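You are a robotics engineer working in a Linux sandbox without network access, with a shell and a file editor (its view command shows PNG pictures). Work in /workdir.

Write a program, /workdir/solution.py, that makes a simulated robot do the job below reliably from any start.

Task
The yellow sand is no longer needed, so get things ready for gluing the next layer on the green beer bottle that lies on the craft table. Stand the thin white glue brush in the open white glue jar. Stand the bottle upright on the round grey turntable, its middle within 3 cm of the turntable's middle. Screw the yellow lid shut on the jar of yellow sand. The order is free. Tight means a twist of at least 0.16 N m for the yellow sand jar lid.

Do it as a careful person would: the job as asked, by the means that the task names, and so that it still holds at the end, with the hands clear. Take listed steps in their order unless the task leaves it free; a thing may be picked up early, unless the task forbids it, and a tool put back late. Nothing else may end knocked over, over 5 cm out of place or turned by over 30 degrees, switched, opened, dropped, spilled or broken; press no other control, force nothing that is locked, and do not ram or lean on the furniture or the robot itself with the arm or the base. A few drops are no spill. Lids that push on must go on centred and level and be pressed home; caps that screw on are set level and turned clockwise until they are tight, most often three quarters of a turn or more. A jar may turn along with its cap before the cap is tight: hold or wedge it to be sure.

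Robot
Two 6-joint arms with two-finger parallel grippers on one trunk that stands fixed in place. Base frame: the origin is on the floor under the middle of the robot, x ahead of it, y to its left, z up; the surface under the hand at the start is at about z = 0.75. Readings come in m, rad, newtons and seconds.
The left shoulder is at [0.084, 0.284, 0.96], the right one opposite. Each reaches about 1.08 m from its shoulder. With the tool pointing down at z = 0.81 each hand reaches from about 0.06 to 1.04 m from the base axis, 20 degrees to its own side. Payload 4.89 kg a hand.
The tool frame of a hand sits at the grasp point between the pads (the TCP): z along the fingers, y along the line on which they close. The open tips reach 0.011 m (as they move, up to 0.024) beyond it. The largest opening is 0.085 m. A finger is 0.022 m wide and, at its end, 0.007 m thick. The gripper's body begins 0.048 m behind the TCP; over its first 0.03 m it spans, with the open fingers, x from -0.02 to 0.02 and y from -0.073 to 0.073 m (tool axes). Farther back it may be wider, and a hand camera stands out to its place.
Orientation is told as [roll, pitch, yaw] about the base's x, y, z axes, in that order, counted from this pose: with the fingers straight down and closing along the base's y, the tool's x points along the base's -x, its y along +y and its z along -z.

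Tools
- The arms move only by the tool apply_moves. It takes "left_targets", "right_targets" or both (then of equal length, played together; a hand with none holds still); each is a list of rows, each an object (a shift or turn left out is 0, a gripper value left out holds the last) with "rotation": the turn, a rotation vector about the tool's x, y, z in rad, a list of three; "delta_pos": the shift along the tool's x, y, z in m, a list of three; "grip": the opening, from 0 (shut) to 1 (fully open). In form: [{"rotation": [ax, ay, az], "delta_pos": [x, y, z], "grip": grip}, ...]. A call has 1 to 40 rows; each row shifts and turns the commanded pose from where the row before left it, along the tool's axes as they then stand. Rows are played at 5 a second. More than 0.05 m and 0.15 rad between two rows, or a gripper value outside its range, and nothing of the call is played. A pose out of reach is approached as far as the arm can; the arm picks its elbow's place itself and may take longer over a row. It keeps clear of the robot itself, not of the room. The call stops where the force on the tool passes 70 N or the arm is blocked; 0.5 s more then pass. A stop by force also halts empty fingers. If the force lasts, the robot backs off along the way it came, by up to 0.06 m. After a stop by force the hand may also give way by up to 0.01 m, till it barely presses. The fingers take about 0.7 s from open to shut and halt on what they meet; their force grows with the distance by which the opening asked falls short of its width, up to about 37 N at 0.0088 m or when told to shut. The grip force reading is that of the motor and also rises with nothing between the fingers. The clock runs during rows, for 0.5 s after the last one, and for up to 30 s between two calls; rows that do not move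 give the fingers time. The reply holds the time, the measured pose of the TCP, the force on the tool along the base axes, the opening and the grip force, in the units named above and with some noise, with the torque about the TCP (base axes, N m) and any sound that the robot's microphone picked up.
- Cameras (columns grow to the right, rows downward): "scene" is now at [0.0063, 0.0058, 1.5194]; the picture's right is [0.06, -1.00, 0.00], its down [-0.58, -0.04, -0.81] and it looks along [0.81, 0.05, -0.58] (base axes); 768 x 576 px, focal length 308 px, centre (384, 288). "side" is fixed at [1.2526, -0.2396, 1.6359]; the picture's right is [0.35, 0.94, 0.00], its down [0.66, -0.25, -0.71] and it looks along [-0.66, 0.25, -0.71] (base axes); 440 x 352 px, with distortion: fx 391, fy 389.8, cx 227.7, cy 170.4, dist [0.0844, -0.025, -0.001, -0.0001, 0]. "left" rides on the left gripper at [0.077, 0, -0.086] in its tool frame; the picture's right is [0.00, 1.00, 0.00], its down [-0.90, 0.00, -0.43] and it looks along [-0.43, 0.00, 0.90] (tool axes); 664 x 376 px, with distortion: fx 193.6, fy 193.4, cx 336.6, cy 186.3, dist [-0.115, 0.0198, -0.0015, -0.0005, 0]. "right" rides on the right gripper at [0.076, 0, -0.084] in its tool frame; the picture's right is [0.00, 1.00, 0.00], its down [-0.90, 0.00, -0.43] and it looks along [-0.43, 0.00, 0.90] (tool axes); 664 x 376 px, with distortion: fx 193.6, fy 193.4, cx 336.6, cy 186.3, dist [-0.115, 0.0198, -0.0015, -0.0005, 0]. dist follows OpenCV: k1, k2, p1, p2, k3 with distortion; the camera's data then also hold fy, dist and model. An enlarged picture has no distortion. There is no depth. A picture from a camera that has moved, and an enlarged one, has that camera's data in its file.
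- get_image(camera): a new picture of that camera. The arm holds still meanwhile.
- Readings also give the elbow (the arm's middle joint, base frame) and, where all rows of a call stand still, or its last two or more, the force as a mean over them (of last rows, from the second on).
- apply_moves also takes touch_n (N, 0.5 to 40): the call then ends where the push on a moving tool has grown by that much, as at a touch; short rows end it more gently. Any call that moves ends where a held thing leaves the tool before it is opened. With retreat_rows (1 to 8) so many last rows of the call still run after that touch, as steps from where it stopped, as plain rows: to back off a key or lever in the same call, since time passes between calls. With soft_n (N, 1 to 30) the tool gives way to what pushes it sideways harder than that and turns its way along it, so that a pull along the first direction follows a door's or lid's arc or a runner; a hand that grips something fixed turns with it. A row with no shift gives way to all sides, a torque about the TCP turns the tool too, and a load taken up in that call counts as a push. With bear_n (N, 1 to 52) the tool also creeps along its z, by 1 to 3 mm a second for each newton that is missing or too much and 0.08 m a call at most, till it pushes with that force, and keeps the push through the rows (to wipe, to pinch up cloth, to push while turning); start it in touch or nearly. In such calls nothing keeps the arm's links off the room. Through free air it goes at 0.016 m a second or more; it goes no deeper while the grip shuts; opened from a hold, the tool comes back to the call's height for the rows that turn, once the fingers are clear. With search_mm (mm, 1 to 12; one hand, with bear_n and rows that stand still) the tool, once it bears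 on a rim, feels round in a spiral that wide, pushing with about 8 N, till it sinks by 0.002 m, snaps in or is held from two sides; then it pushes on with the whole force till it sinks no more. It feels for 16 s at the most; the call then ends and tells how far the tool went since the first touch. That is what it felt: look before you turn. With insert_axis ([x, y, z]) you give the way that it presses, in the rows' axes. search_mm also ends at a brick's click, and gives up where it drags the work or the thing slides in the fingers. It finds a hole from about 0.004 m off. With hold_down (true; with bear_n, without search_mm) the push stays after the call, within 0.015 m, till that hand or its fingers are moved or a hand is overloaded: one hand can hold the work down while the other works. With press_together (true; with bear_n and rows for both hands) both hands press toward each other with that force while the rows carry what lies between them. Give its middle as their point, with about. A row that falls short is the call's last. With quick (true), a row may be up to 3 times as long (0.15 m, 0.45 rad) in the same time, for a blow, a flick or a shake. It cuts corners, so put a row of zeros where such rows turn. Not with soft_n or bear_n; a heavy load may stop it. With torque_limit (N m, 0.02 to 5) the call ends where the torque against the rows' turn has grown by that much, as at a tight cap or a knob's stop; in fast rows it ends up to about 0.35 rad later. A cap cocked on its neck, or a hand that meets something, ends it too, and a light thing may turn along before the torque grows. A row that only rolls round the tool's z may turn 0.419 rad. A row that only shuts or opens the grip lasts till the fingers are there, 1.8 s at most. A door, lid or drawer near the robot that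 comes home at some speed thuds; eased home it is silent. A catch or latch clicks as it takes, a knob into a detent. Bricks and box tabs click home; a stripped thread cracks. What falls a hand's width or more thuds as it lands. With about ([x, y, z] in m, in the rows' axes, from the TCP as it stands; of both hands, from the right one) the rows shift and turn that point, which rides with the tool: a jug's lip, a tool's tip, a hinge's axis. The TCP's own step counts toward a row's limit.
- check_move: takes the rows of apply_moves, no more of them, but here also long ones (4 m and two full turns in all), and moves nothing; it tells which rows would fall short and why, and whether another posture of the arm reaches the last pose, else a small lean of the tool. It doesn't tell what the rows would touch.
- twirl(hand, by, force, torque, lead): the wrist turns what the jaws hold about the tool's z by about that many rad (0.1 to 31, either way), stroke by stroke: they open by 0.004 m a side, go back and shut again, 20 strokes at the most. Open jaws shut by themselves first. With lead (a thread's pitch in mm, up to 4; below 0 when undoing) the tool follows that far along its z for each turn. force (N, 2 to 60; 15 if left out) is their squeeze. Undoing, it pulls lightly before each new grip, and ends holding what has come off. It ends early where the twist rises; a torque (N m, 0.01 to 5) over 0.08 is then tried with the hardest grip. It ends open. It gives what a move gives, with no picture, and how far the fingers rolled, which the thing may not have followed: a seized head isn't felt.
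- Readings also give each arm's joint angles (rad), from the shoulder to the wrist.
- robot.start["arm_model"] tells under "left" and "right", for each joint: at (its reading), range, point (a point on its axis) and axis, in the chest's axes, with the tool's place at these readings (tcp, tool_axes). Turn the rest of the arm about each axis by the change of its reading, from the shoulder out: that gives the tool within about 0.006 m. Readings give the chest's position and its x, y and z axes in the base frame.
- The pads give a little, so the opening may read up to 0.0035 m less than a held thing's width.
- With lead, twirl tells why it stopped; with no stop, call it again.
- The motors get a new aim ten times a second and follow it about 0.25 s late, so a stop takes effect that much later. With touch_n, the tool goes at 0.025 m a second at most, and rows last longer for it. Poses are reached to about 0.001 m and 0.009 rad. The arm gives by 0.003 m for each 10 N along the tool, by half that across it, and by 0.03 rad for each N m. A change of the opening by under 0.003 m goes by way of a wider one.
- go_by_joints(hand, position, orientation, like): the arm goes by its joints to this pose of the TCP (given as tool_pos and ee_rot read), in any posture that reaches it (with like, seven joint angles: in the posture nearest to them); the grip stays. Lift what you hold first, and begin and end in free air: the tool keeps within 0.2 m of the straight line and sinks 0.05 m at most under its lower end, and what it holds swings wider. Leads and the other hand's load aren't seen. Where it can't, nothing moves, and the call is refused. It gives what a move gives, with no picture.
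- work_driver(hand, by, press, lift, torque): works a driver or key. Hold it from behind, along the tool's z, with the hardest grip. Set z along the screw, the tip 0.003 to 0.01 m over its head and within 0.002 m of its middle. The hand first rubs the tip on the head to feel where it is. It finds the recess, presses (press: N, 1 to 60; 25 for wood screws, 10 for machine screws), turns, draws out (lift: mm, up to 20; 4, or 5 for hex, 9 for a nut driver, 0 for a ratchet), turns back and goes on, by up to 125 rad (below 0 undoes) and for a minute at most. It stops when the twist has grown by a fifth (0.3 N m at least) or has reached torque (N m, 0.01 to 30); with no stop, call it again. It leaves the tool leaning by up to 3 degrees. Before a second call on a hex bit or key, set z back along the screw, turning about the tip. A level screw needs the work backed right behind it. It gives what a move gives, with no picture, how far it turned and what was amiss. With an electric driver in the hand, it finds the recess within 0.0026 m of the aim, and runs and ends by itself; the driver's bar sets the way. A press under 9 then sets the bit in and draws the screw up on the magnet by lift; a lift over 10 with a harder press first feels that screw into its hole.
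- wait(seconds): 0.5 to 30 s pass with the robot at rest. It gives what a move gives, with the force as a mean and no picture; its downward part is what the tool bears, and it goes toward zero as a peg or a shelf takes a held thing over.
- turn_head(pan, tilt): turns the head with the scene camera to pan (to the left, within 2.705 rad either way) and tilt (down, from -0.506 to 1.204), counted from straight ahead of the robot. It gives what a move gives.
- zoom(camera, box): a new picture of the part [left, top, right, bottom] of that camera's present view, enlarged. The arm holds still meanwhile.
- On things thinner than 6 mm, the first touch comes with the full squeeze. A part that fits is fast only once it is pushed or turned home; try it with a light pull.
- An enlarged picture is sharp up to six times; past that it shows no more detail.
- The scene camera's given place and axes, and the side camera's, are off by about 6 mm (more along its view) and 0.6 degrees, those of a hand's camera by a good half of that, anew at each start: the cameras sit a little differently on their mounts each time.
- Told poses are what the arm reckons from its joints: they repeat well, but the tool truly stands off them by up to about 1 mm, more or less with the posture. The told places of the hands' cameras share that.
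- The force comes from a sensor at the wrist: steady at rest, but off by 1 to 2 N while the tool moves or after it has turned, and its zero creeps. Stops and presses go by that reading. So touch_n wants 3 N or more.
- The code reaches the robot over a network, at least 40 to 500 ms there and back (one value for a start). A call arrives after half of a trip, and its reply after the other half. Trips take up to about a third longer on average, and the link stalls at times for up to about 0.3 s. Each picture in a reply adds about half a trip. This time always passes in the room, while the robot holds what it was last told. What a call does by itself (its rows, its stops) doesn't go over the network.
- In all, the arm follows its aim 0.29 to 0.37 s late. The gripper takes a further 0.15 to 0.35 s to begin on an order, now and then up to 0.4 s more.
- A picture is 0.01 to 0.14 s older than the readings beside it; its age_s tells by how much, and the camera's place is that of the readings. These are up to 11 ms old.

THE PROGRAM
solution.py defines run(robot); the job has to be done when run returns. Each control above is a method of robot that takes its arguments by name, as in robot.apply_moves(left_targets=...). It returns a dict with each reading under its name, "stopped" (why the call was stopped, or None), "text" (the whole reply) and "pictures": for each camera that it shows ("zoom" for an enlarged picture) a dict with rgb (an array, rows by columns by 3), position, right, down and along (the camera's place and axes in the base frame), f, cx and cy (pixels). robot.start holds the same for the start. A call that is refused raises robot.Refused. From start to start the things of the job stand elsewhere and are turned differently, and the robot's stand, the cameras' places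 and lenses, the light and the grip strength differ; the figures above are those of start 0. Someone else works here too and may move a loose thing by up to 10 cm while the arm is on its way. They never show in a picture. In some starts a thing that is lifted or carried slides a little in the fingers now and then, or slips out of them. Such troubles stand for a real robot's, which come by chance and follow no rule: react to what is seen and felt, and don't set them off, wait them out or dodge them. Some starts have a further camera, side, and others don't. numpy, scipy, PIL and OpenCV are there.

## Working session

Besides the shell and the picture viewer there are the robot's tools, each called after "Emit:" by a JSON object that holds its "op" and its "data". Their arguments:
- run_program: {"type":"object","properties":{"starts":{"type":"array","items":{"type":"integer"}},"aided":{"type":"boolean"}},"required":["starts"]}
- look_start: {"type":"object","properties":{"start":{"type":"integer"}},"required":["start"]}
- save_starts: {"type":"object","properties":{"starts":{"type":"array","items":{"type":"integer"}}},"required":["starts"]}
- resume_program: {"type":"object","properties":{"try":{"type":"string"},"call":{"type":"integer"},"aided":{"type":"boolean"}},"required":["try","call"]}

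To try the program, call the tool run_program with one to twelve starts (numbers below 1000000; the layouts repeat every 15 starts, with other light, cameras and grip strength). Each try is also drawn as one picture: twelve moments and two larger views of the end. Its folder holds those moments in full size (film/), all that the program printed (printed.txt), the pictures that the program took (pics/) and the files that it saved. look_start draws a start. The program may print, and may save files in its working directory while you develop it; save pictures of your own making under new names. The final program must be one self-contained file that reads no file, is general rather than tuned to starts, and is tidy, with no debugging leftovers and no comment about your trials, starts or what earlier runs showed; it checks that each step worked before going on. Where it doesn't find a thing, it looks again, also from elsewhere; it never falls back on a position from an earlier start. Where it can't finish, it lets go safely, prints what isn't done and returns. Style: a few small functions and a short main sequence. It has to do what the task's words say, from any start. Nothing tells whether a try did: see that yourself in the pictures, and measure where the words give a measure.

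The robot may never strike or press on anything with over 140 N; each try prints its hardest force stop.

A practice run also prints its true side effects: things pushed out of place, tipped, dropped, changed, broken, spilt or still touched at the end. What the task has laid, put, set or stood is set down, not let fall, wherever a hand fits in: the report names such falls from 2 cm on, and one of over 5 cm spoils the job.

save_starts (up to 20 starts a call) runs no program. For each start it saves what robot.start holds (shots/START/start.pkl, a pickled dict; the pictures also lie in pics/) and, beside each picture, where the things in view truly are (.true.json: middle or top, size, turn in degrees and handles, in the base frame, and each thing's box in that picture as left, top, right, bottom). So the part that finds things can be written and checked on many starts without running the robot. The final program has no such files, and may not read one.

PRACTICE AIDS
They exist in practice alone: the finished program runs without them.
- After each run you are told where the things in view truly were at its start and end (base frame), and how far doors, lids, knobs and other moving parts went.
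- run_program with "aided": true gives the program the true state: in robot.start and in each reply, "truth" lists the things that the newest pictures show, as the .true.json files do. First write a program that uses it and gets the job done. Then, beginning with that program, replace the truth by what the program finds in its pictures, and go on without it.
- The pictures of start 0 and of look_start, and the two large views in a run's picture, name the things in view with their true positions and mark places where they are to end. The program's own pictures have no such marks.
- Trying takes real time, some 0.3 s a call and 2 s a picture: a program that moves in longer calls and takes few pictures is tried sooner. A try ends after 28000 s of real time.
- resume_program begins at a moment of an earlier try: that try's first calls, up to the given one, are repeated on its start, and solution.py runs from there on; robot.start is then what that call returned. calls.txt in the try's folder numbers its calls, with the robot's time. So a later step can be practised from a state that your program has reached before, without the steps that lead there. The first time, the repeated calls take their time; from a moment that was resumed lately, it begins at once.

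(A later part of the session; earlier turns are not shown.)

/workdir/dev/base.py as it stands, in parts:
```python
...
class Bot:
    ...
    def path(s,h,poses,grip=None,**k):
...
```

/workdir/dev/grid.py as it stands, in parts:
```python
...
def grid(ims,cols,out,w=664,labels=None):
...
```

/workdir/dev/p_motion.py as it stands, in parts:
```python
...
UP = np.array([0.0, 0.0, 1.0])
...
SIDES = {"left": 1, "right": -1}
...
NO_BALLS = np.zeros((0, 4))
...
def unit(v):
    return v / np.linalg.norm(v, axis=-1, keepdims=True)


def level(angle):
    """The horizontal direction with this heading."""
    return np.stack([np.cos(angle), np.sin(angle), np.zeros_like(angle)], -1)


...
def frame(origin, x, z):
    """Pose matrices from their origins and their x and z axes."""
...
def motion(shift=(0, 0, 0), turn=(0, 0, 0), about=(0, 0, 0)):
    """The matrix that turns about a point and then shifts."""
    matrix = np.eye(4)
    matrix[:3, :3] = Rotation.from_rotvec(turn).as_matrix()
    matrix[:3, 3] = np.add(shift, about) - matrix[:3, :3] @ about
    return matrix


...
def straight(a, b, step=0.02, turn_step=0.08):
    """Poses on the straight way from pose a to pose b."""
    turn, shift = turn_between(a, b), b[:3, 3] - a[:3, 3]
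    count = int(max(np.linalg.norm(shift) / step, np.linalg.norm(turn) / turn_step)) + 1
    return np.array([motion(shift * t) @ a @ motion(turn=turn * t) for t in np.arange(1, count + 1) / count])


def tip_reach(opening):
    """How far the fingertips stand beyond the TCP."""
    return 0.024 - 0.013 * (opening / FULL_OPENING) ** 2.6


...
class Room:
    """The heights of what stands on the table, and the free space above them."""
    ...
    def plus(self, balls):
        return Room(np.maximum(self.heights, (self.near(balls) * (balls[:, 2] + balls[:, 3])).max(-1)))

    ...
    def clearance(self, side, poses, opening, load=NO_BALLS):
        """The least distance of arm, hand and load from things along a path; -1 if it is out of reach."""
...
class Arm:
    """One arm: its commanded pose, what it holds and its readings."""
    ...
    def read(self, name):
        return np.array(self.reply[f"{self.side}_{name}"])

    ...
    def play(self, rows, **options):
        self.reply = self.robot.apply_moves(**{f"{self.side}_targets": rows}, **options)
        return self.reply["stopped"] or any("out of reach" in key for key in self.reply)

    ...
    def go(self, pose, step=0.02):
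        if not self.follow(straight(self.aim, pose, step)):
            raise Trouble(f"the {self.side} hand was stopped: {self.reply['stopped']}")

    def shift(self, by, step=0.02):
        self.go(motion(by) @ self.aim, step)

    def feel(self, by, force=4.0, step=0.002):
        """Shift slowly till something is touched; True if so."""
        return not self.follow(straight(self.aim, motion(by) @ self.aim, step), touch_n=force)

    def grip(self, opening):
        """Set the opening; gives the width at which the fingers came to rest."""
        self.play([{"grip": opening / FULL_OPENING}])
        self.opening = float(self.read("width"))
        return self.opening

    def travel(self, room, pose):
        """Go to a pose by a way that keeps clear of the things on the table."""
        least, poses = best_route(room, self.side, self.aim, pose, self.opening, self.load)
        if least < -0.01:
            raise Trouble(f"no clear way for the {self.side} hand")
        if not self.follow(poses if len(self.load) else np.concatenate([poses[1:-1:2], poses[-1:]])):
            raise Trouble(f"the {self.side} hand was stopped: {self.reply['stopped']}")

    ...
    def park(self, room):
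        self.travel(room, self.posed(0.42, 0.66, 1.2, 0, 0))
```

View /workdir/out/a.png

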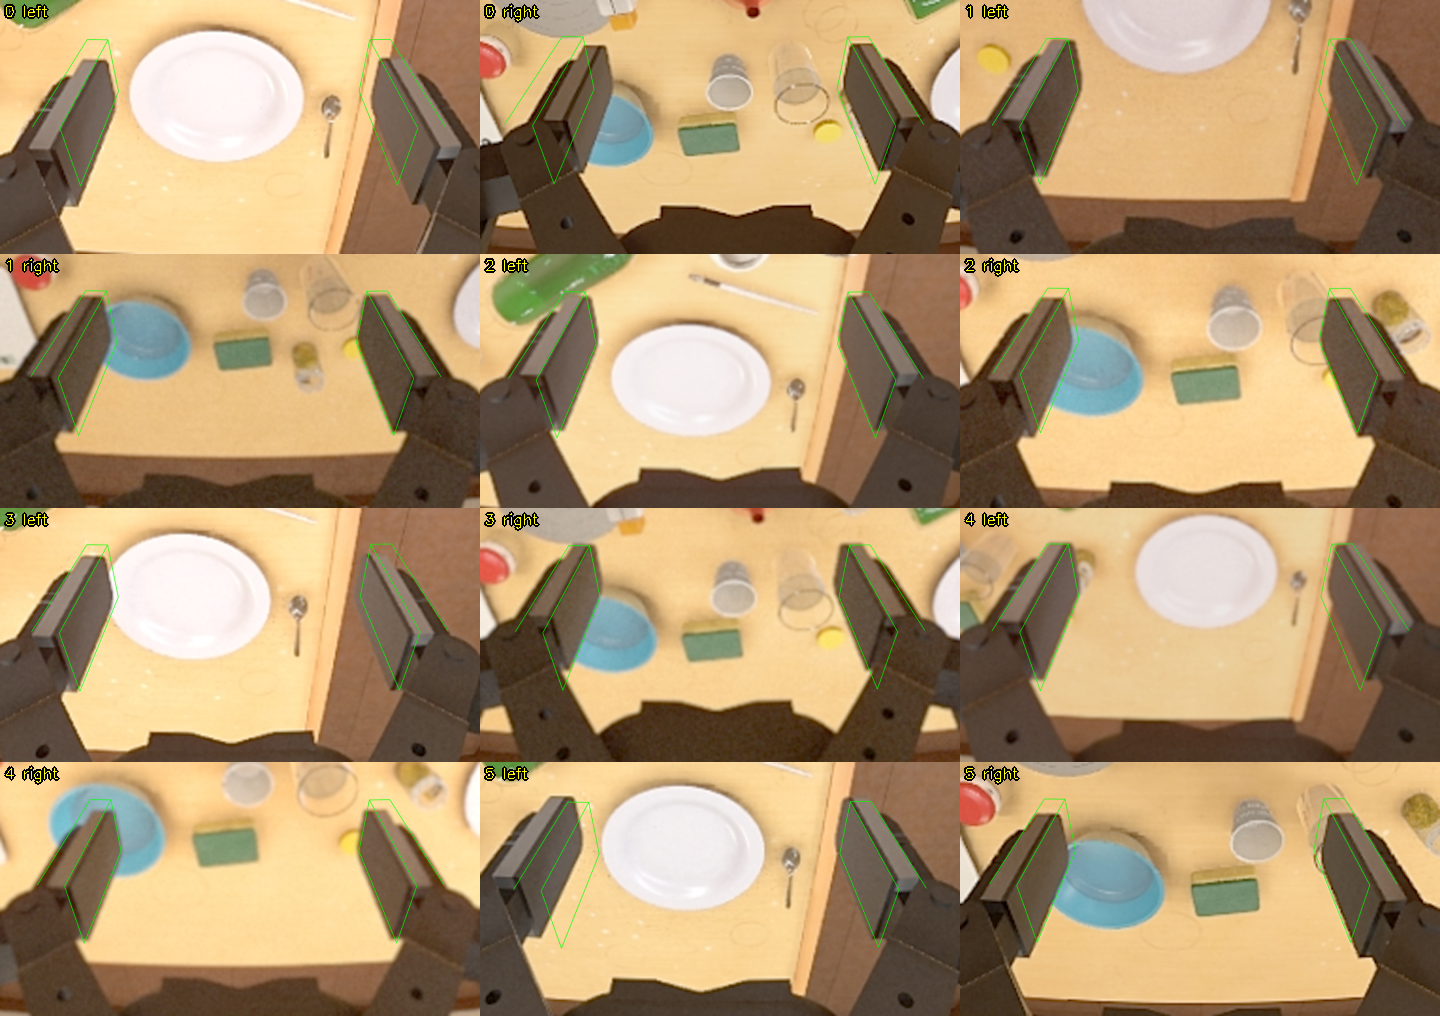

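```bash
cd /workdir; cat dev/t_survey.py; cat > dev/c3.py <<'E'
import pickle,sys
exec(open('dev/p_motion.py').read()); exec(open('dev/p_view.py').read())
sys.path.insert(0,'dev'); from grid import grid
pics,truth=pickle.load(open('runs/008_start7/survey.pkl','rb'))
print(type(truth), len(truth)); print([ (p['cam'],p['rgb'].shape) for p in pics]); print(pics[1].keys())
for t in (truth.values() if isinstance(truth,dict) else truth): print(t)
grid([p['rgb'] for p in pics],3,'out/a.png',560)
E
python dev/c3.py | cut -c1-220
```

```text
import pickle, time
def run(robot):
    room=Room(np.full((len(Room.XS),len(Room.YS)),1.0))
    arms={s:Arm(robot,s) for s in SIDES}; pics=[]; truth={}
    def shot(cam,**k):
        r=robot.zoom(camera=cam,**k) if k else robot.get_image(camera=cam)
        p=r['pictures']['zoom' if k else cam]; p['cam']=cam
        for t in r.get('truth',[]): truth.setdefault(t['name'],t)
        pics.append(p); return p
    for a in arms.values(): a.park(room)
    robot.turn_head(pan=0,tilt=0.8)
    shot('scene',box=[164,108,604,438])
    for a in arms.values():
        for v in [(0.52,0.5,1.15,0,0),(0.78,0.42,1.12,0.2,-2.5),(0.8,0.1,1.1,0.3,2.3),(0.55,0.1,1.2,-0.2,1.0),(0.62,0.22,1.1,0,-0.8)]:
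            a.travel(room,a.posed(*v)); shot(a.side)['tool']=a.measured()
            print(a.side,v,a.reply['t'],np.round((a.measured()-a.aim)[:3,3],4),np.round(turn_between(a.aim,a.measured()),3))
        a.park(room)
    pickle.dump((pics,truth),open('survey.pkl','wb'))
<class 'dict'> 37
[('scene', (576, 768, 3)), ('left', (376, 664, 3)), ('left', (376, 664, 3)), ('left', (376, 664, 3)), ('left', (376, 664, 3)), ('left', (376, 664, 3)), ('right', (376, 664, 3)), ('right', (376, 664, 3)), ('right', (376, 
dict_keys(['position', 'right', 'down', 'along', 'f', 'cx', 'cy', 'fy', 'dist', 'model', 'age_s', 'rgb', 'cam', 'tool'])
{'name': 'glue brush', 'centre': [0.643, 0.381, 0.754], 'size': [0.183, 0.008, 0.008], 'yaw': -110.0, 'tilt': 1, 'foot_top_z': [0.748, 0.76]}
{'name': 'glue jar', 'centre': [0.528, 0.353, 0.797], 'size': [0.067, 0.067, 0.094], 'yaw': 90.0, 'tilt': 0, 'foot_top_z': [0.75, 0.843]}
{'name': 'beer bottle', 'centre': [0.564, 0.19, 0.787], 'size': [0.077, 0.077, 0.278], 'yaw': -148.0, 'tilt': 90, 'foot_top_z': [0.742, 0.833]}
{'name': 'banding wheel', 'top': [0.585, -0.355, 0.812], 'size': [0.124, 0.124], 'yaw': 90.0}
{'name': 'yellow sand jar', 'centre': [0.954, -0.055, 0.789], 'size': [0.047, 0.047, 0.078], 'yaw': 169.0, 'tilt': 0, 'foot_top_z': [0.75, 0.828]}
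{'name': 'spares drawer', 'centre': [0.541, -0.579, 0.867], 'handles': [[0.621, -0.579, 0.866]], 'moves': 'slides', 'axis': [1.0, 0.0, 0.0], 'now': 0.0, 'shut_open': [0.0, 0.095]}
{'name': 'mini drawer chest', 'centre': [0.535, -0.63, 0.835], 'size': [0.21, 0.14, 0.17], 'yaw': 90.0, 'tilt': 0, 'foot_top_z': [0.75, 0.92]}
{'name': 'paint bottle cap', 'centre': [0.489, 0.456, 0.862], 'size': [0.018, 0.018, 0.02], 'yaw': 110.0, 'tilt': 0, 'foot_top_z': [0.852, 0.872]}
{'name': 'white paint tube cap', 'centre': [0.525, 0.458, 0.846], 'size': [0.013, 0.012, 0.01], 'yaw': 108.0, 'tilt': 7, 'foot_top_z': [0.84, 0.852]}
{'name': 'purple paint tube cap', 'centre': [0.465, 0.436, 0.845], 'size': [0.013, 0.012, 0.01], 'yaw': -67.0, 'tilt': 8, 'foot_top_z': [0.839, 0.851]}
{'name': 'pink paint tube cap', 'centre': [0.515, 0.422, 0.845], 'size': [0.011, 0.011, 0.01], 'yaw': 37.0, 'tilt': 5, 'foot_top_z': [0.839, 0.85]}
{'name': 'sticks drawer', 'centre': [0.541, -0.579, 0.785], 'handles': [[0.621, -0.579, 0.785]], 'moves': 'slides', 'axis': [1.0, 0.0, 0.0], 'now': 0.0, 'shut_open': [0.0, 0.095]}
{'name': 'glue stick', 'centre': [0.495, -0.485, 0.798], 'size': [0.025, 0.024, 0.097], 'yaw': 90.0, 'tilt': 0, 'foot_top_z': [0.75, 0.847]}
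{'name': 'white paint tube', 'centre': [0.52, 0.457, 0.801], 'size': [0.022, 0.015, 0.094], 'yaw': 108.0, 'tilt': 7, 'foot_top_z': [0.753, 0.849]}
{'name': 'paint bottle', 'centre': [0.489, 0.456, 0.81], 'size': [0.023, 0.023, 0.112], 'yaw': 110.0, 'tilt': 0, 'foot_top_z': [0.754, 0.866]}
{'name': 'pink paint tube', 'centre': [0.512, 0.426, 0.8], 'size': [0.019, 0.013, 0.093], 'yaw': 37.0, 'tilt': 5, 'foot_top_z': [0.753, 0.847]}
{'name': 'purple paint tube', 'centre': [0.471, 0.439, 0.801], 'size': [0.022, 0.015, 0.094], 'yaw': -67.0, 'tilt': 8, 'foot_top_z': [0.753, 0.848]}
{'name': 'teaspoon', 'centre': [0.86, 0.455, 0.757], 'size': [0.14, 0.029, 0.014], 'yaw': -176.0, 'tilt': 0, 'foot_top_z': [0.75, 0.764], 'handles': [[0.879, 0.456, 0.757]]}
{'name': 'plate', 'centre': [0.796, 0.293, 0.761], 'size': [0.233, 0.233, 0.022], 'yaw': 90.0, 'tilt': 0, 'foot_top_z': [0.75, 0.772]}
{'name': 'rinsing glass', 'centre': [0.75, -0.055, 0.8], 'size': [0.07, 0.068, 0.1], 'yaw': 90.0, 'tilt': 0, 'foot_top_z': [0.75, 0.85]}
{'name': 'yellow sand jar lid', 'centre': [0.905, 0.025, 0.755], 'size': [0.048, 0.047, 0.011], 'yaw': 90.0, 'tilt': 0, 'foot_top_z': [0.75, 0.761]}
{'name': 'mixing cup', 'centre': [0.765, -0.145, 0.78], 'size': [0.062, 0.06, 0.06], 'yaw': 90.0, 'tilt': 0, 'foot_top_z': [0.75, 0.81]}
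{'name': 'funnel', 'centre': [0.627, -0.126, 0.791], 'size': [0.096, 0.083, 0.082], 'yaw': -70.0, 'tilt': 0, 'foot_top_z': [0.75, 0.832]}
{'name': 'blue sand jar lid', 'centre': [0.5, -0.045, 0.826], 'size': [0.048, 0.047, 0.011], 'yaw': 78.0, 'tilt': 0, 'foot_top_z': [0.82, 0.831]}
{'name': 'corks drawer', 'centre': [0.541, -0.681, 0.785], 'handles': [[0.621, -0.681, 0.785]], 'moves': 'slides', 'axis': [1.0, 0.0, 0.0], 'now': 0.0, 'shut_open': [0.0, 0.095]}
{'name': 'sponge', 'centre': [0.895, -0.175, 0.766], 'corners': [[0.859, -0.135, 0.753], [0.872, -0.224, 0.753], [0.931, -0.215, 0.767], [0.918, -0.126, 0.779]], 'top_z': 0.782}
{'name': 'small spray bottle trigger', 'centre': [0.54, -0.23, 0.93], 'handles': [[0.547, -0.228, 0.925]], 'moves': 'turns', 'axis': [-0.17, 0.98, 0.0], 'pivot': [0.536, -0.23, 0.953], 'now': -0.0, 'shut_open': [0.0, 20.
{'name': 'blue sand jar', 'centre': [0.5, -0.045, 0.789], 'size': [0.047, 0.047, 0.078], 'yaw': 78.0, 'tilt': 0, 'foot_top_z': [0.75, 0.828]}
{'name': 'red sand jar lid', 'centre': [0.508, -0.14, 0.826], 'size': [0.048, 0.047, 0.011], 'yaw': 87.0, 'tilt': 0, 'foot_top_z': [0.82, 0.831]}
{'name': 'glue jar lid', 'centre': [0.528, 0.269, 0.757], 'size': [0.062, 0.061, 0.013], 'yaw': 89.0, 'tilt': 179, 'foot_top_z': [0.75, 0.764]}
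{'name': 'banding wheel plate', 'centre': [0.585, -0.355, 0.805], 'handles': [[0.675, -0.355, 0.806]], 'moves': 'turns', 'axis': [0.0, 0.0, 1.0], 'pivot': [0.585, -0.355, 0.8], 'now': -0.0, 'shut_open': [0.0, 360.0]}
{'name': 'dial', 'centre': [0.72, -0.485, 0.798], 'moves': 'turns', 'axis': [0.0, 0.0, -1.0], 'pivot': [0.72, -0.485, 0.789], 'now': 0.0, 'shut_open': [0.0, 355.0]}
{'name': 'small spray bottle', 'centre': [0.51, -0.235, 0.862], 'size': [0.099, 0.052, 0.225], 'yaw': -170.0, 'tilt': 0, 'foot_top_z': [0.75, 0.975]}
{'name': 'kitchen timer', 'centre': [0.72, -0.485, 0.767], 'size': [0.062, 0.062, 0.034], 'yaw': 90.0, 'tilt': 0, 'foot_top_z': [0.75, 0.784]}
{'name': 'water bowl', 'centre': [0.85, -0.34, 0.778], 'size': [0.164, 0.16, 0.057], 'yaw': 90.0, 'tilt': 0, 'foot_top_z': [0.75, 0.807]}
{'name': 'kitchen scale tare button', 'centre': [0.928, -0.571, 0.769], 'handles': [[0.928, -0.571, 0.771]], 'moves': 'slides', 'axis': [0.0, 0.0, -1.0], 'now': -0.0, 'shut_open': [0.0, 0.002]}
{'name': 'red sand jar', 'centre': [0.508, -0.14, 0.789], 'size': [0.047, 0.047, 0.078], 'yaw': 87.0, 'tilt': 0, 'foot_top_z': [0.75, 0.828]}
```

View /workdir/out/a.png

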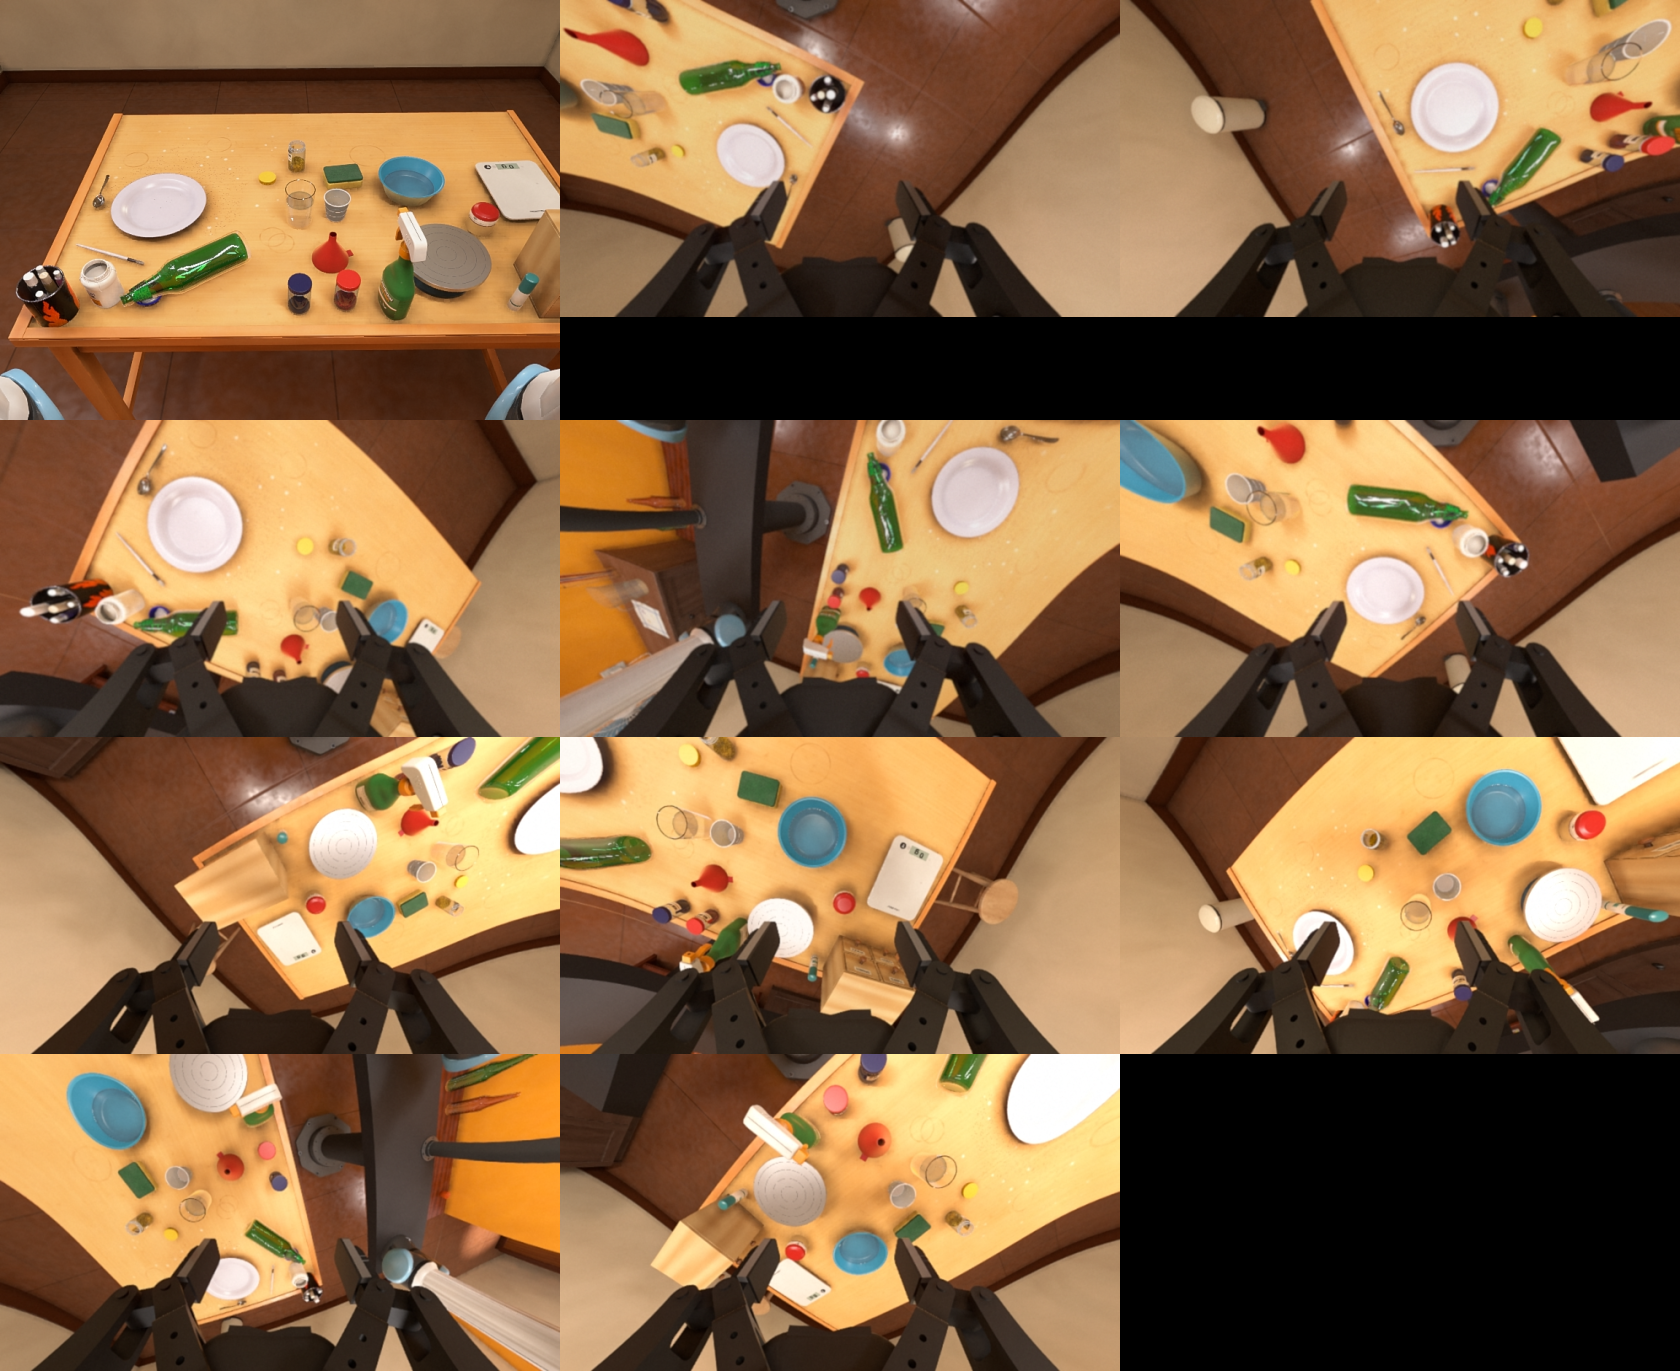

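```bash
cd /workdir; cat > dev/world.py <<'E'
import pickle,sys,json,glob,time
exec(open('/workdir/dev/p_motion.py').read())
np.set_printoptions(precision=3,suppress=True,linewidth=200)
def truth(s):
    T={}
    for f in glob.glob(f'/workdir/shots/{s}/**/*.true.json',recursive=True):
        j=json.load(open(f))
        for t in (j if isinstance(j,list) else j.get('things',j.get('truth',[]))): T.setdefault(t['name'],t)
    return T
def layout(s):
    T=truth(s); d=np.array(T['banding wheel']['top'][:2])-[.635,-.305]
    return d,T
def known_room(d):
    X,Y=np.meshgrid(Room.XS-d[0],Room.YS-d[1],indexing='ij'); H=np.zeros_like(X)
    for x,y,top,r in [(.846,.343,.772,.117),(.635,-.305,.812,.09),(.9,-.29,.807,.082),(.945,-.125,.782,.05),(.77,-.435,.80,.031),(.578,.404,.843,.034),(.545,.495,.875,.048),(.8,-.005,.85,.036),(.815,-.095,.81,.03),(.55,.005,.831,.025),(.558,-.09,.831,.025),(.677,-.076,.79,.042),(.677,-.076,.832,.012),(.545,-.435,.85,.015),(.54,-.188,.975,.02),(.56,-.185,.975,.02),(.59,-.18,.975,.02),(.56,-.185,.88,.03)]:
        m=np.hypot(X-x,Y-y)<r+.003; H[m]=np.maximum(H[m],top)
    H[(abs(X-.585)<.075)&(abs(Y+.58)<.11)]=.925
    return Room(H)
if __name__=='__main__':
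    for s in range(15):
        d,T=layout(s); print(s,d,*[(n,T[n]['centre'][:2],T[n]['yaw']) if n in T else None for n in ('yellow sand jar','glue brush','beer bottle')],T.get('yellow sand jar lid',{}).get('centre'),T['glue jar']['centre'][:2])
E
python dev/world.py; cat dev/t1.py | head -70
```

```text
0 [0. 0.] ('yellow sand jar', [0.873, 0.105], -78.0) ('glue brush', [0.693, 0.432], -110.0) ('beer bottle', [0.614, 0.24], -148.0) None [0.578, 0.404]
1 [-0.05 -0.05] ('yellow sand jar', [0.913, -0.067], 44.0) ('glue brush', [0.643, 0.381], -110.0) ('beer bottle', [0.564, 0.19], -148.0) None [0.528, 0.353]
2 [ 0.   -0.05] ('yellow sand jar', [0.823, 0.068], 111.0) ('glue brush', [0.693, 0.381], -110.0) ('beer bottle', [0.614, 0.19], -148.0) None [0.578, 0.353]
3 [0. 0.] ('yellow sand jar', [0.652, 0.041], -127.0) ('glue brush', [0.693, 0.432], -110.0) ('beer bottle', [0.614, 0.24], -148.0) None [0.578, 0.404]
4 [-0.05 -0.05] ('yellow sand jar', [0.774, 0.086], 179.0) ('glue brush', [0.643, 0.381], -110.0) ('beer bottle', [0.564, 0.19], -148.0) None [0.528, 0.353]
5 [0. 0.] ('yellow sand jar', [0.809, 0.132], -162.0) ('glue brush', [0.693, 0.431], -110.0) ('beer bottle', [0.614, 0.24], -148.0) None [0.578, 0.403]
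6 [ 0.   -0.05] ('yellow sand jar', [0.774, 0.048], -100.0) ('glue brush', [0.693, 0.381], -110.0) ('beer bottle', [0.614, 0.19], -148.0) None [0.578, 0.353]
7 [-0.05 -0.05] ('yellow sand jar', [0.954, -0.055], 169.0) ('glue brush', [0.643, 0.381], -110.0) ('beer bottle', [0.564, 0.19], -148.0) None [0.528, 0.353]
8 [ 0.   -0.05] ('yellow sand jar', [0.937, -0.073], -139.0) ('glue brush', [0.693, 0.381], -110.0) ('beer bottle', [0.614, 0.19], -148.0) None [0.578, 0.353]
9 [ 0.  -0.1] ('yellow sand jar', [0.677, -0.06], -87.0) ('glue brush', [0.729, 0.412], 167.0) ('beer bottle', [0.614, 0.14], -148.0) None [0.578, 0.303]
10 [-0.05 -0.05] ('yellow sand jar', [0.815, 0.1], -138.0) ('glue brush', [0.643, 0.381], -110.0) ('beer bottle', [0.564, 0.19], -148.0) None [0.528, 0.353]
11 [ 0.05 -0.05] ('yellow sand jar', [0.878, 0.088], 167.0) ('glue brush', [0.743, 0.381], -110.0) ('beer bottle', [0.664, 0.19], -148.0) None [0.628, 0.353]
12 [-0.05 -0.1 ] ('yellow sand jar', [0.735, -0.018], 70.0) ('glue brush', [0.674, 0.378], 180.0) ('beer bottle', [0.564, 0.14], -148.0) None [0.528, 0.303]
13 [ 0.   -0.05] ('yellow sand jar', [0.855, 0.026], 146.0) ('glue brush', [0.693, 0.381], -110.0) ('beer bottle', [0.614, 0.19], -148.0) None [0.578, 0.353]
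14 [0. 0.] ('yellow sand jar', [0.864, 0.075], 145.0) ('glue brush', [0.693, 0.431], -110.0) ('beer bottle', [0.614, 0.24], -148.0) None [0.578, 0.403]
exec(open('/workdir/dev/p_motion.py').read())
import pickle,time
class R: start=pickle.load(open('/workdir/shots/0/start.pkl','rb'))
room=Room(np.full((len(Room.XS),len(Room.YS)),1.0))
for s in SIDES:
    a=Arm(R,s)
    for v in [(0.42,0.66,1.2,0,0),(0.52,0.5,1.15,0,0),(0.78,0.42,1.12,0.2,-2.5),(0.8,0.1,1.1,0.3,2.3),(0.55,0.1,1.2,-0.2,1.0),(0.62,0.22,1.1,0,-0.8),(0.42,0.66,1.2,0,0)]:
        t=time.time(); b=a.posed(*v); c,P=best_route(room,s,a.aim,b,0.085); a.aim=b
        Q=np.concatenate([P[1:-1:2],P[-1:]])
        print(s,v,round(c,3),len(P),round(time.time()-t,2),max(np.linalg.norm(turn_between(x,y)) for x,y in zip(Q,Q[1:])))
```

```bash
cd /workdir; cat > dev/l1.py <<'E'
exec(open('/workdir/dev/world.py').read())
def hold(tilt,flip,low=0.0015):
    z=np.array([np.sin(tilt),0,-np.cos(tilt)]); x=-flip*np.array([np.cos(tilt),0,np.sin(tilt)])
    corner=tip_reach(0.047)*z+0.011*(-flip)*x*-1   # lower corner: toward the robot
    corner=tip_reach(0.047)*z-0.011*np.array([np.cos(tilt),0,np.sin(tilt)])
    back=0.003 if tilt>0.1 else 0.011
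    return frame(np.array([-back,0,low])-corner,x,z)
for s in (0,1,7,8,9,11,12,13,14,3):
    d,T=layout(s); room=known_room(d); lid=np.array([*(d+[.955,.075]),.75]); jar=np.array([*T['yellow sand jar']['centre'][:2],.823])
    r2=room.plus(np.array([[*jar[:2],.828-.024,.024]]))
    print('start',s,lid,jar)
    for side in SIDES:
      for flip in (1,-1):
        out=[]
        for tilt in (0,0.2,0.35,0.5,0.65,0.8):
            rel=hold(tilt,flip); az=np.radians(np.arange(-180,180,7.5))
            c=[r2.clearance(side,straight(motion(0.05*UP-0.0*g[:3,2])@g,g),0.062) for g in frame(lid,level(az),UP)@rel]
            c2=np.array([room.clearance(side,straight(motion(0.03*UP)@g,g),0.062) for g in frame(jar,level(az),UP)@rel])
            out.append(f'{max(c)*1000:5.0f}@{np.degrees(az[np.argmax(c)]):4.0f} {c2.max()*1000:5.0f}/{(c2>0.005).sum()*7.5:3.0f}'.replace('-1000','    -'))
        print('  ',side[0],'%2d'%flip,' |'.join(out))
E
python dev/l1.py
```

```text
0 [0. 0.] ('yellow sand jar', [0.873, 0.105], -78.0) ('glue brush', [0.693, 0.432], -110.0) ('beer bottle', [0.614, 0.24], -148.0) None [0.578, 0.404]
1 [-0.05 -0.05] ('yellow sand jar', [0.913, -0.067], 44.0) ('glue brush', [0.643, 0.381], -110.0) ('beer bottle', [0.564, 0.19], -148.0) None [0.528, 0.353]
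2 [ 0.   -0.05] ('yellow sand jar', [0.823, 0.068], 111.0) ('glue brush', [0.693, 0.381], -110.0) ('beer bottle', [0.614, 0.19], -148.0) None [0.578, 0.353]
3 [0. 0.] ('yellow sand jar', [0.652, 0.041], -127.0) ('glue brush', [0.693, 0.432], -110.0) ('beer bottle', [0.614, 0.24], -148.0) None [0.578, 0.404]
4 [-0.05 -0.05] ('yellow sand jar', [0.774, 0.086], 179.0) ('glue brush', [0.643, 0.381], -110.0) ('beer bottle', [0.564, 0.19], -148.0) None [0.528, 0.353]
5 [0. 0.] ('yellow sand jar', [0.809, 0.132], -162.0) ('glue brush', [0.693, 0.431], -110.0) ('beer bottle', [0.614, 0.24], -148.0) None [0.578, 0.403]
6 [ 0.   -0.05] ('yellow sand jar', [0.774, 0.048], -100.0) ('glue brush', [0.693, 0.381], -110.0) ('beer bottle', [0.614, 0.19], -148.0) None [0.578, 0.353]
7 [-0.05 -0.05] ('yellow sand jar', [0.954, -0.055], 169.0) ('glue brush', [0.643, 0.381], -110.0) ('beer bottle', [0.564, 0.19], -148.0) None [0.528, 0.353]
8 [ 0.   -0.05] ('yellow sand jar', [0.937, -0.073], -139.0) ('glue brush', [0.693, 0.381], -110.0) ('beer bottle', [0.614, 0.19], -148.0) None [0.578, 0.353]
9 [ 0.  -0.1] ('yellow sand jar', [0.677, -0.06], -87.0) ('glue brush', [0.729, 0.412], 167.0) ('beer bottle', [0.614, 0.14], -148.0) None [0.578, 0.303]
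10 [-0.05 -0.05] ('yellow sand jar', [0.815, 0.1], -138.0) ('glue brush', [0.643, 0.381], -110.0) ('beer bottle', [0.564, 0.19], -148.0) None [0.528, 0.353]
11 [ 0.05 -0.05] ('yellow sand jar', [0.878, 0.088], 167.0) ('glue brush', [0.743, 0.381], -110.0) ('beer bottle', [0.664, 0.19], -148.0) None [0.628, 0.353]
12 [-0.05 -0.1 ] ('yellow sand jar', [0.735, -0.018], 70.0) ('glue brush', [0.674, 0.378], 180.0) ('beer bottle', [0.564, 0.14], -148.0) None [0.528, 0.303]
13 [ 0.   -0.05] ('yellow sand jar', [0.855, 0.026], 146.0) ('glue brush', [0.693, 0.381], -110.0) ('beer bottle', [0.614, 0.19], -148.0) None [0.578, 0.353]
14 [0. 0.] ('yellow sand jar', [0.864, 0.075], 145.0) ('glue brush', [0.693, 0.431], -110.0) ('beer bottle', [0.614, 0.24], -148.0) None [0.578, 0.403]
start 0 [0.955 0.075 0.75 ] [0.873 0.105 0.823]
   l  1     -@-180    85/345 |    6@  -7    79/270 |   12@ -53    81/225 |    8@ -45    79/210 |   -1@ -45    77/195 |   -5@ -90    59/150
   l -1     -@-180    85/345 |   26@ -30    84/255 |   18@   7    81/210 |    8@ -45    79/195 |   -1@ -45    77/180 |   -5@ -90    80/172
   r  1     -@-180     -/  0 |    -@-180     -/  0 |    -@-180    54/ 90 |  -10@  45    44/120 |    6@  68    39/135 |    4@  68    40/ 60
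   r -1     -@-180     -/  0 |    -@-180     -/  0 |    -@-180    58/ 75 |  -10@  45    57/105 |    6@  68    44/112 |   11@  75    40/ 98
start 1 [0.905 0.025 0.75 ] [ 0.913 -0.067  0.823]
   l  1     -@-180     -/  0 |   55@ -90     -/  0 |   57@ -90    56/ 52 |   54@ -98    64/ 98 |   52@-105    70/112 |   18@ -98    73/ 82
   l -1     -@-180     -/  0 |   40@ -68     -/  0 |   53@ -82    56/ 30 |   59@ -90    64/ 75 |   61@ -90    70/ 90 |   59@ -98    73/105
   r  1     -@-180     -/  0 |   13@  45    70/142 |   18@ -15    73/158 |   20@ -15    72/158 |   13@ -15    67/158 |    6@ -30    47/120
   r -1     -@-180     -/  0 |   13@  45    70/120 |   22@  68    73/135 |   20@ -15    72/135 |   13@ -15    71/135 |    6@ -30    70/142
start 7 [0.905 0.025 0.75 ] [ 0.954 -0.055  0.823]
   l  1     -@-180     -/  0 |   58@ -60     -/  0 |   61@ -60     -/  0 |   53@ -45    66/ 52 |   51@ -38    72/ 90 |   18@ -98    78/ 98
   l -1     -@-180     -/  0 |   43@ -82     -/  0 |   53@ -75     -/  0 |   62@ -60    66/ 30 |   64@ -60    72/ 68 |   54@ -38    78/ 75
   r  1     -@-180     -/  0 |   13@  15     -/  0 |   26@   0    79/ 98 |   20@  -7    86/128 |   13@ -15    67/128 |    6@ -30    47/135
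   r -1     -@-180     -/  0 |   10@   7     -/  0 |   26@   0    79/ 75 |   20@  -7    89/105 |   13@ -15    90/105 |    6@ -30    84/112
start 8 [0.955 0.025 0.75 ] [ 0.937 -0.073  0.823]
   l  1     -@-180     -/  0 |    -@-180     -/  0 |   39@ -60     -/  0 |   44@ -75    51/ 68 |   36@ -45    46/ 98 |   18@ -90    45/ 60
   l -1     -@-180     -/  0 |    -@-180     -/  0 |   39@ -60     -/  0 |   50@ -75    54/ 45 |   57@ -82    50/ 75 |   54@ -90    45/ 90
   r  1     -@-180     -/  0 |    -@-180    56/ 82 |    -@-180    53/128 |    5@  53    55/142 |    4@  53    56/150 |   -8@  53    46/105
   r -1     -@-180     -/  0 |    -@-180    56/ 60 |    -@-180    53/105 |    5@  53    55/120 |    4@  53    56/128 |   -8@  53    57/120
start 9 [ 0.955 -0.025  0.75 ] [ 0.677 -0.06   0.823]
   l  1     -@-180    65/338 |    -@-180    62/338 |    -@-180    63/338 |   58@ -38    61/315 |   52@ -38    56/262 |   18@ -53    58/180
   l -1     -@-180    65/338 |    -@-180    64/345 |    -@-180    63/345 |   72@ -68    60/300 |   67@ -53    60/240 |   54@ -38    58/225
   r  1     -@-180    65/345 |    -@-180    62/338 |    8@  38    62/338 |   12@  60    58/270 |   14@  68    56/232 |   10@  60    58/142
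   r -1     -@-180    65/345 |    -@-180    64/345 |    9@  38    63/345 |   12@  60    58/300 |   19@  75    56/248 |   27@  75    58/172
start 11 [1.005 0.025 0.75 ] [0.878 0.088 0.823]
   l  1     -@-180    93/338 |    -@-180    90/240 |    -@-180    91/210 |  -15@ -15    94/195 |   24@ -60    77/188 |   12@ -53    59/172
   l -1     -@-180    93/338 |    -@-180    90/218 |    -@-180    91/188 |   15@ -38    94/172 |   28@ -60    95/165 |   14@ -68    93/165
   r  1     -@-180     -/  0 |    -@-180     -/  0 |    -@-180    60/ 98 |    -@-180    62/120 |  -21@  45    64/135 |   16@  60    67/ 60
   r -1     -@-180     -/  0 |    -@-180     -/  0 |    -@-180    58/ 75 |    -@-180    62/ 98 |  -21@  45    64/112 |   16@  60    67/ 82
start 12 [ 0.905 -0.025  0.75 ] [ 0.735 -0.018  0.823]
   l  1     -@-180    42/338 |   69@ -45    45/308 |   67@ -82    42/330 |   56@ -45    40/278 |   47@ -98    42/248 |   18@ -98    44/210
   l -1     -@-180    42/338 |   74@  -7    45/315 |   76@ -82    42/330 |   72@ -90    40/255 |   67@ -98    42/225 |   59@ -98    44/195
   r  1     -@-180    42/338 |   39@  60    45/322 |   48@  68    42/330 |   40@ -38    40/308 |   42@ -38    42/195 |   18@ -45    44/128
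   r -1     -@-180    42/338 |   41@  38    45/308 |   50@  60    42/330 |   52@  75    40/285 |   45@  82    42/195 |   32@  68    44/165
start 13 [0.955 0.025 0.75 ] [0.855 0.026 0.823]
   l  1     -@-180    52/345 |    -@-180    56/225 |   20@ -38    45/202 |   14@ -30    47/195 |   15@ -82    44/188 |   18@ -90    47/150
   l -1     -@-180    52/345 |    -@-180    56/210 |   24@ -30    50/188 |   14@ -30    47/180 |   15@ -82    44/172 |   24@ -90    47/158
   r  1     -@-180     -/  0 |    -@-180    56/172 |    -@-180    43/172 |    5@  53    29/172 |    7@  75    19/172 |    2@  68    19/ 98
   r -1     -@-180     -/  0 |    -@-180    56/150 |    -@-180    50/150 |    5@  53    43/150 |    7@  75    34/150 |   11@  75    24/128
start 14 [0.955 0.075 0.75 ] [0.864 0.075 0.823]
   l  1     -@-180    55/338 |   19@ -30    58/262 |   16@ -30    51/218 |    5@ -30    48/202 |   12@ -90    50/202 |   15@ -90    48/142
   l -1     -@-180    55/338 |   29@ -30    59/240 |   18@  22    53/195 |    9@  22    48/180 |   12@ -90    50/180 |   15@ -90    48/165
   r  1     -@-180     -/  0 |    -@-180    58/ 82 |    -@-180    43/128 |   -6@  45    31/142 |   -7@  68    22/150 |   -4@  68    21/ 68
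   r -1     -@-180     -/  0 |    -@-180    59/ 60 |    -@-180    53/105 |   -6@  45    46/120 |   -7@  68    35/128 |    4@  75    24/105
start 3 [0.955 0.075 0.75 ] [0.652 0.041 0.823]
   l  1     -@-180    61/338 |   73@ -30    65/338 |   66@ -53    62/338 |   58@ -38    64/338 |   52@ -38    57/330 |   18@ -90    55/180
   l -1     -@-180    61/338 |   73@ -30    65/338 |   76@ -75    62/338 |   72@ -82    64/338 |   67@ -90    59/315 |   57@ -45    55/248
   r  1     -@-180    61/345 |    -@-180    60/338 |    -@-180    59/338 |   -6@  45    55/262 |   25@  60    46/202 |   18@  60    43/120
   r -1     -@-180    61/345 |    -@-180    60/345 |    -@-180    62/345 |   -6@  45    64/292 |   25@  60    51/202 |   28@  68    43/158
```

```bash
cd /workdir; cat > dev/t_common.py <<'E'

import pickle, time
np.set_printoptions(precision=3,suppress=True,linewidth=200)
def known_room(d):
    X,Y=np.meshgrid(Room.XS-d[0],Room.YS-d[1],indexing='ij'); H=np.zeros_like(X)
    for x,y,top,r in [(.846,.343,.772,.117),(.635,-.305,.812,.09),(.9,-.29,.807,.082),(.945,-.125,.782,.05),(.77,-.435,.80,.031),(.578,.404,.843,.034),(.545,.495,.875,.048),(.8,-.005,.85,.036),(.815,-.095,.81,.03),(.55,.005,.831,.025),(.558,-.09,.831,.025),(.677,-.076,.79,.042),(.677,-.076,.832,.012),(.545,-.435,.85,.015),(.54,-.188,.975,.02),(.56,-.185,.975,.02),(.59,-.18,.975,.02),(.56,-.185,.88,.03)]:
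        m=np.hypot(X-x,Y-y)<r+.003; H[m]=np.maximum(H[m],top)
    H[(abs(X-.585)<.075)&(abs(Y+.58)<.11)]=.925
    return Room(H)
def hold(tilt,flip,low=0.0015):
    z=np.array([np.sin(tilt),0,-np.cos(tilt)]); x=np.array([np.cos(tilt),0,np.sin(tilt)])
    corner=tip_reach(0.047)*z-0.011*x
    return frame(np.array([-0.003 if tilt>0.1 else -0.011,0,low])-corner,-flip*x,z)
PICS={}; T={}
def shot(robot,tag,cam,box=None,arm=None):
    r=robot.zoom(camera=cam,box=box) if box else robot.get_image(camera=cam)
    p=PICS[tag]=r['pictures']['zoom' if box else cam]; p['cam']=cam
    for t in r.get('truth',[]): T[t['name']]=t
    p['truth']={t['name']:t for t in r.get('truth',[])}
    if arm: p['tool']=arm.aim.copy(); p['width']=arm.opening
    return p['truth']
def lj(tr): return [(tr[n]['centre'],tr[n]['yaw'],tr[n]['tilt']) if n in tr else None for n in ('yellow sand jar lid','yellow sand jar')]
def wrench(a,n=4):
    a.play([{}]*n); return a.read('force'),a.read('torque')
E
cat > dev/t_lid.py <<'E'
def run(robot):
    arms={s:Arm(robot,s) for s in SIDES}; a=arms['left']; hi=Room(np.full((len(Room.XS),len(Room.YS)),1.0))
    for x in arms.values(): x.park(hi)
    robot.turn_head(pan=0,tilt=0.8); shot(robot,'scene','scene')
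    d=np.round((np.array(T['banding wheel']['top'][:2])-[.635,-.305])/.05)*.05; room=known_room(d)
    lid=np.array([*(d+[.955,.075]),.75]); jar=np.array([*T['yellow sand jar']['centre'][:2],.823]); r2=room.plus(np.array([[*jar[:2],.804,.024]]))
    az=np.radians(np.arange(-180,180,7.5)); best=[]
    for tilt in (0.2,0.35,0.5,0.65,0.8):
        rel=hold(tilt,-1); G=frame(lid,level(az),UP)@rel; P=frame(jar,level(az),UP)@rel
        c=[r2.clearance('left',straight(motion(0.08*UP)@g,g),0.062) for g in G]; c2=[room.clearance('left',straight(motion(0.06*UP)@g,g),0.062) for g in P]
        c=ndimage.minimum_filter1d(c,3,mode='wrap'); c2=ndimage.minimum_filter1d(c2,3,mode='wrap')
        best.append((min(max(c),max(c2),0.03)-0.005*tilt,tilt,G[np.argmax(c)],P[np.argmax(c2)],rel))
    c,tilt,g,p,rel=max(best,key=lambda b:b[0]); print('plan',c,tilt)
    a.travel(r2,motion(0.08*UP)@g); shot(robot,'fingers','left',[222,190,452,320],a); shot(robot,'lid_hover','left',[222,130,452,260],a)
    a.grip(0.062); a.shift(-0.06*UP); shot(robot,'lid_near','left',[222,130,452,260],a); print(a.feel(-0.02*UP),a.read('tool_pos'),g[:3,3]); print(a.grip(0),a.read('grasp_force'))
    a.shift(0.03*UP,0.01); tr=shot(robot,'in_hand','left',[247,170,427,272],a); print('lifted',lj(tr),(a.aim@np.linalg.inv(rel))[:3,3]+.0055*UP)
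    a.load=np.array([[*np.linalg.inv(rel)[:3,3],0.02]]); back=-unit(p[:3,2]*[1,1,0])
    for k,(b,u) in enumerate([(0.06,0.03),(0.085,0.02)]):
        q=motion(b*back+u*UP)@p
        a.travel(r2,q) if k==0 else a.go(q)
        shot(robot,f'jar{k}','left',[187,70,487,240],a)
    a.load=NO_BALLS; a.go(motion(0.015*UP)@p); shot(robot,'over','left',[247,170,427,272],a)
    side=np.cross(UP,back)
    for off in [(0,0),(0.002,0),(0,0.002),(-0.003,0),(0,-0.003),(0.004,0),(0,0.004)]:
        a.go(motion(0.012*UP+off[0]*back+off[1]*side)@p,0.01); F0,_=wrench(a); a.pressing=True
        t=a.feel(-0.016*UP,6,0.001); F,_=wrench(a); print('off',off,t,'dz',round((a.read('tool_pos')-p[:3,3])[2],4),'F',F-F0,lj(shot(robot,f'off{off}','left',[247,170,427,272],a)))
        a.pressing=False; a.shift(0.014*UP,0.005)
    pickle.dump(PICS,open('pics.pkl','wb'))
E
cat dev/p_motion.py dev/p_view.py dev/t_common.py dev/t_lid.py > solution.py
```

```text
(no output)
```

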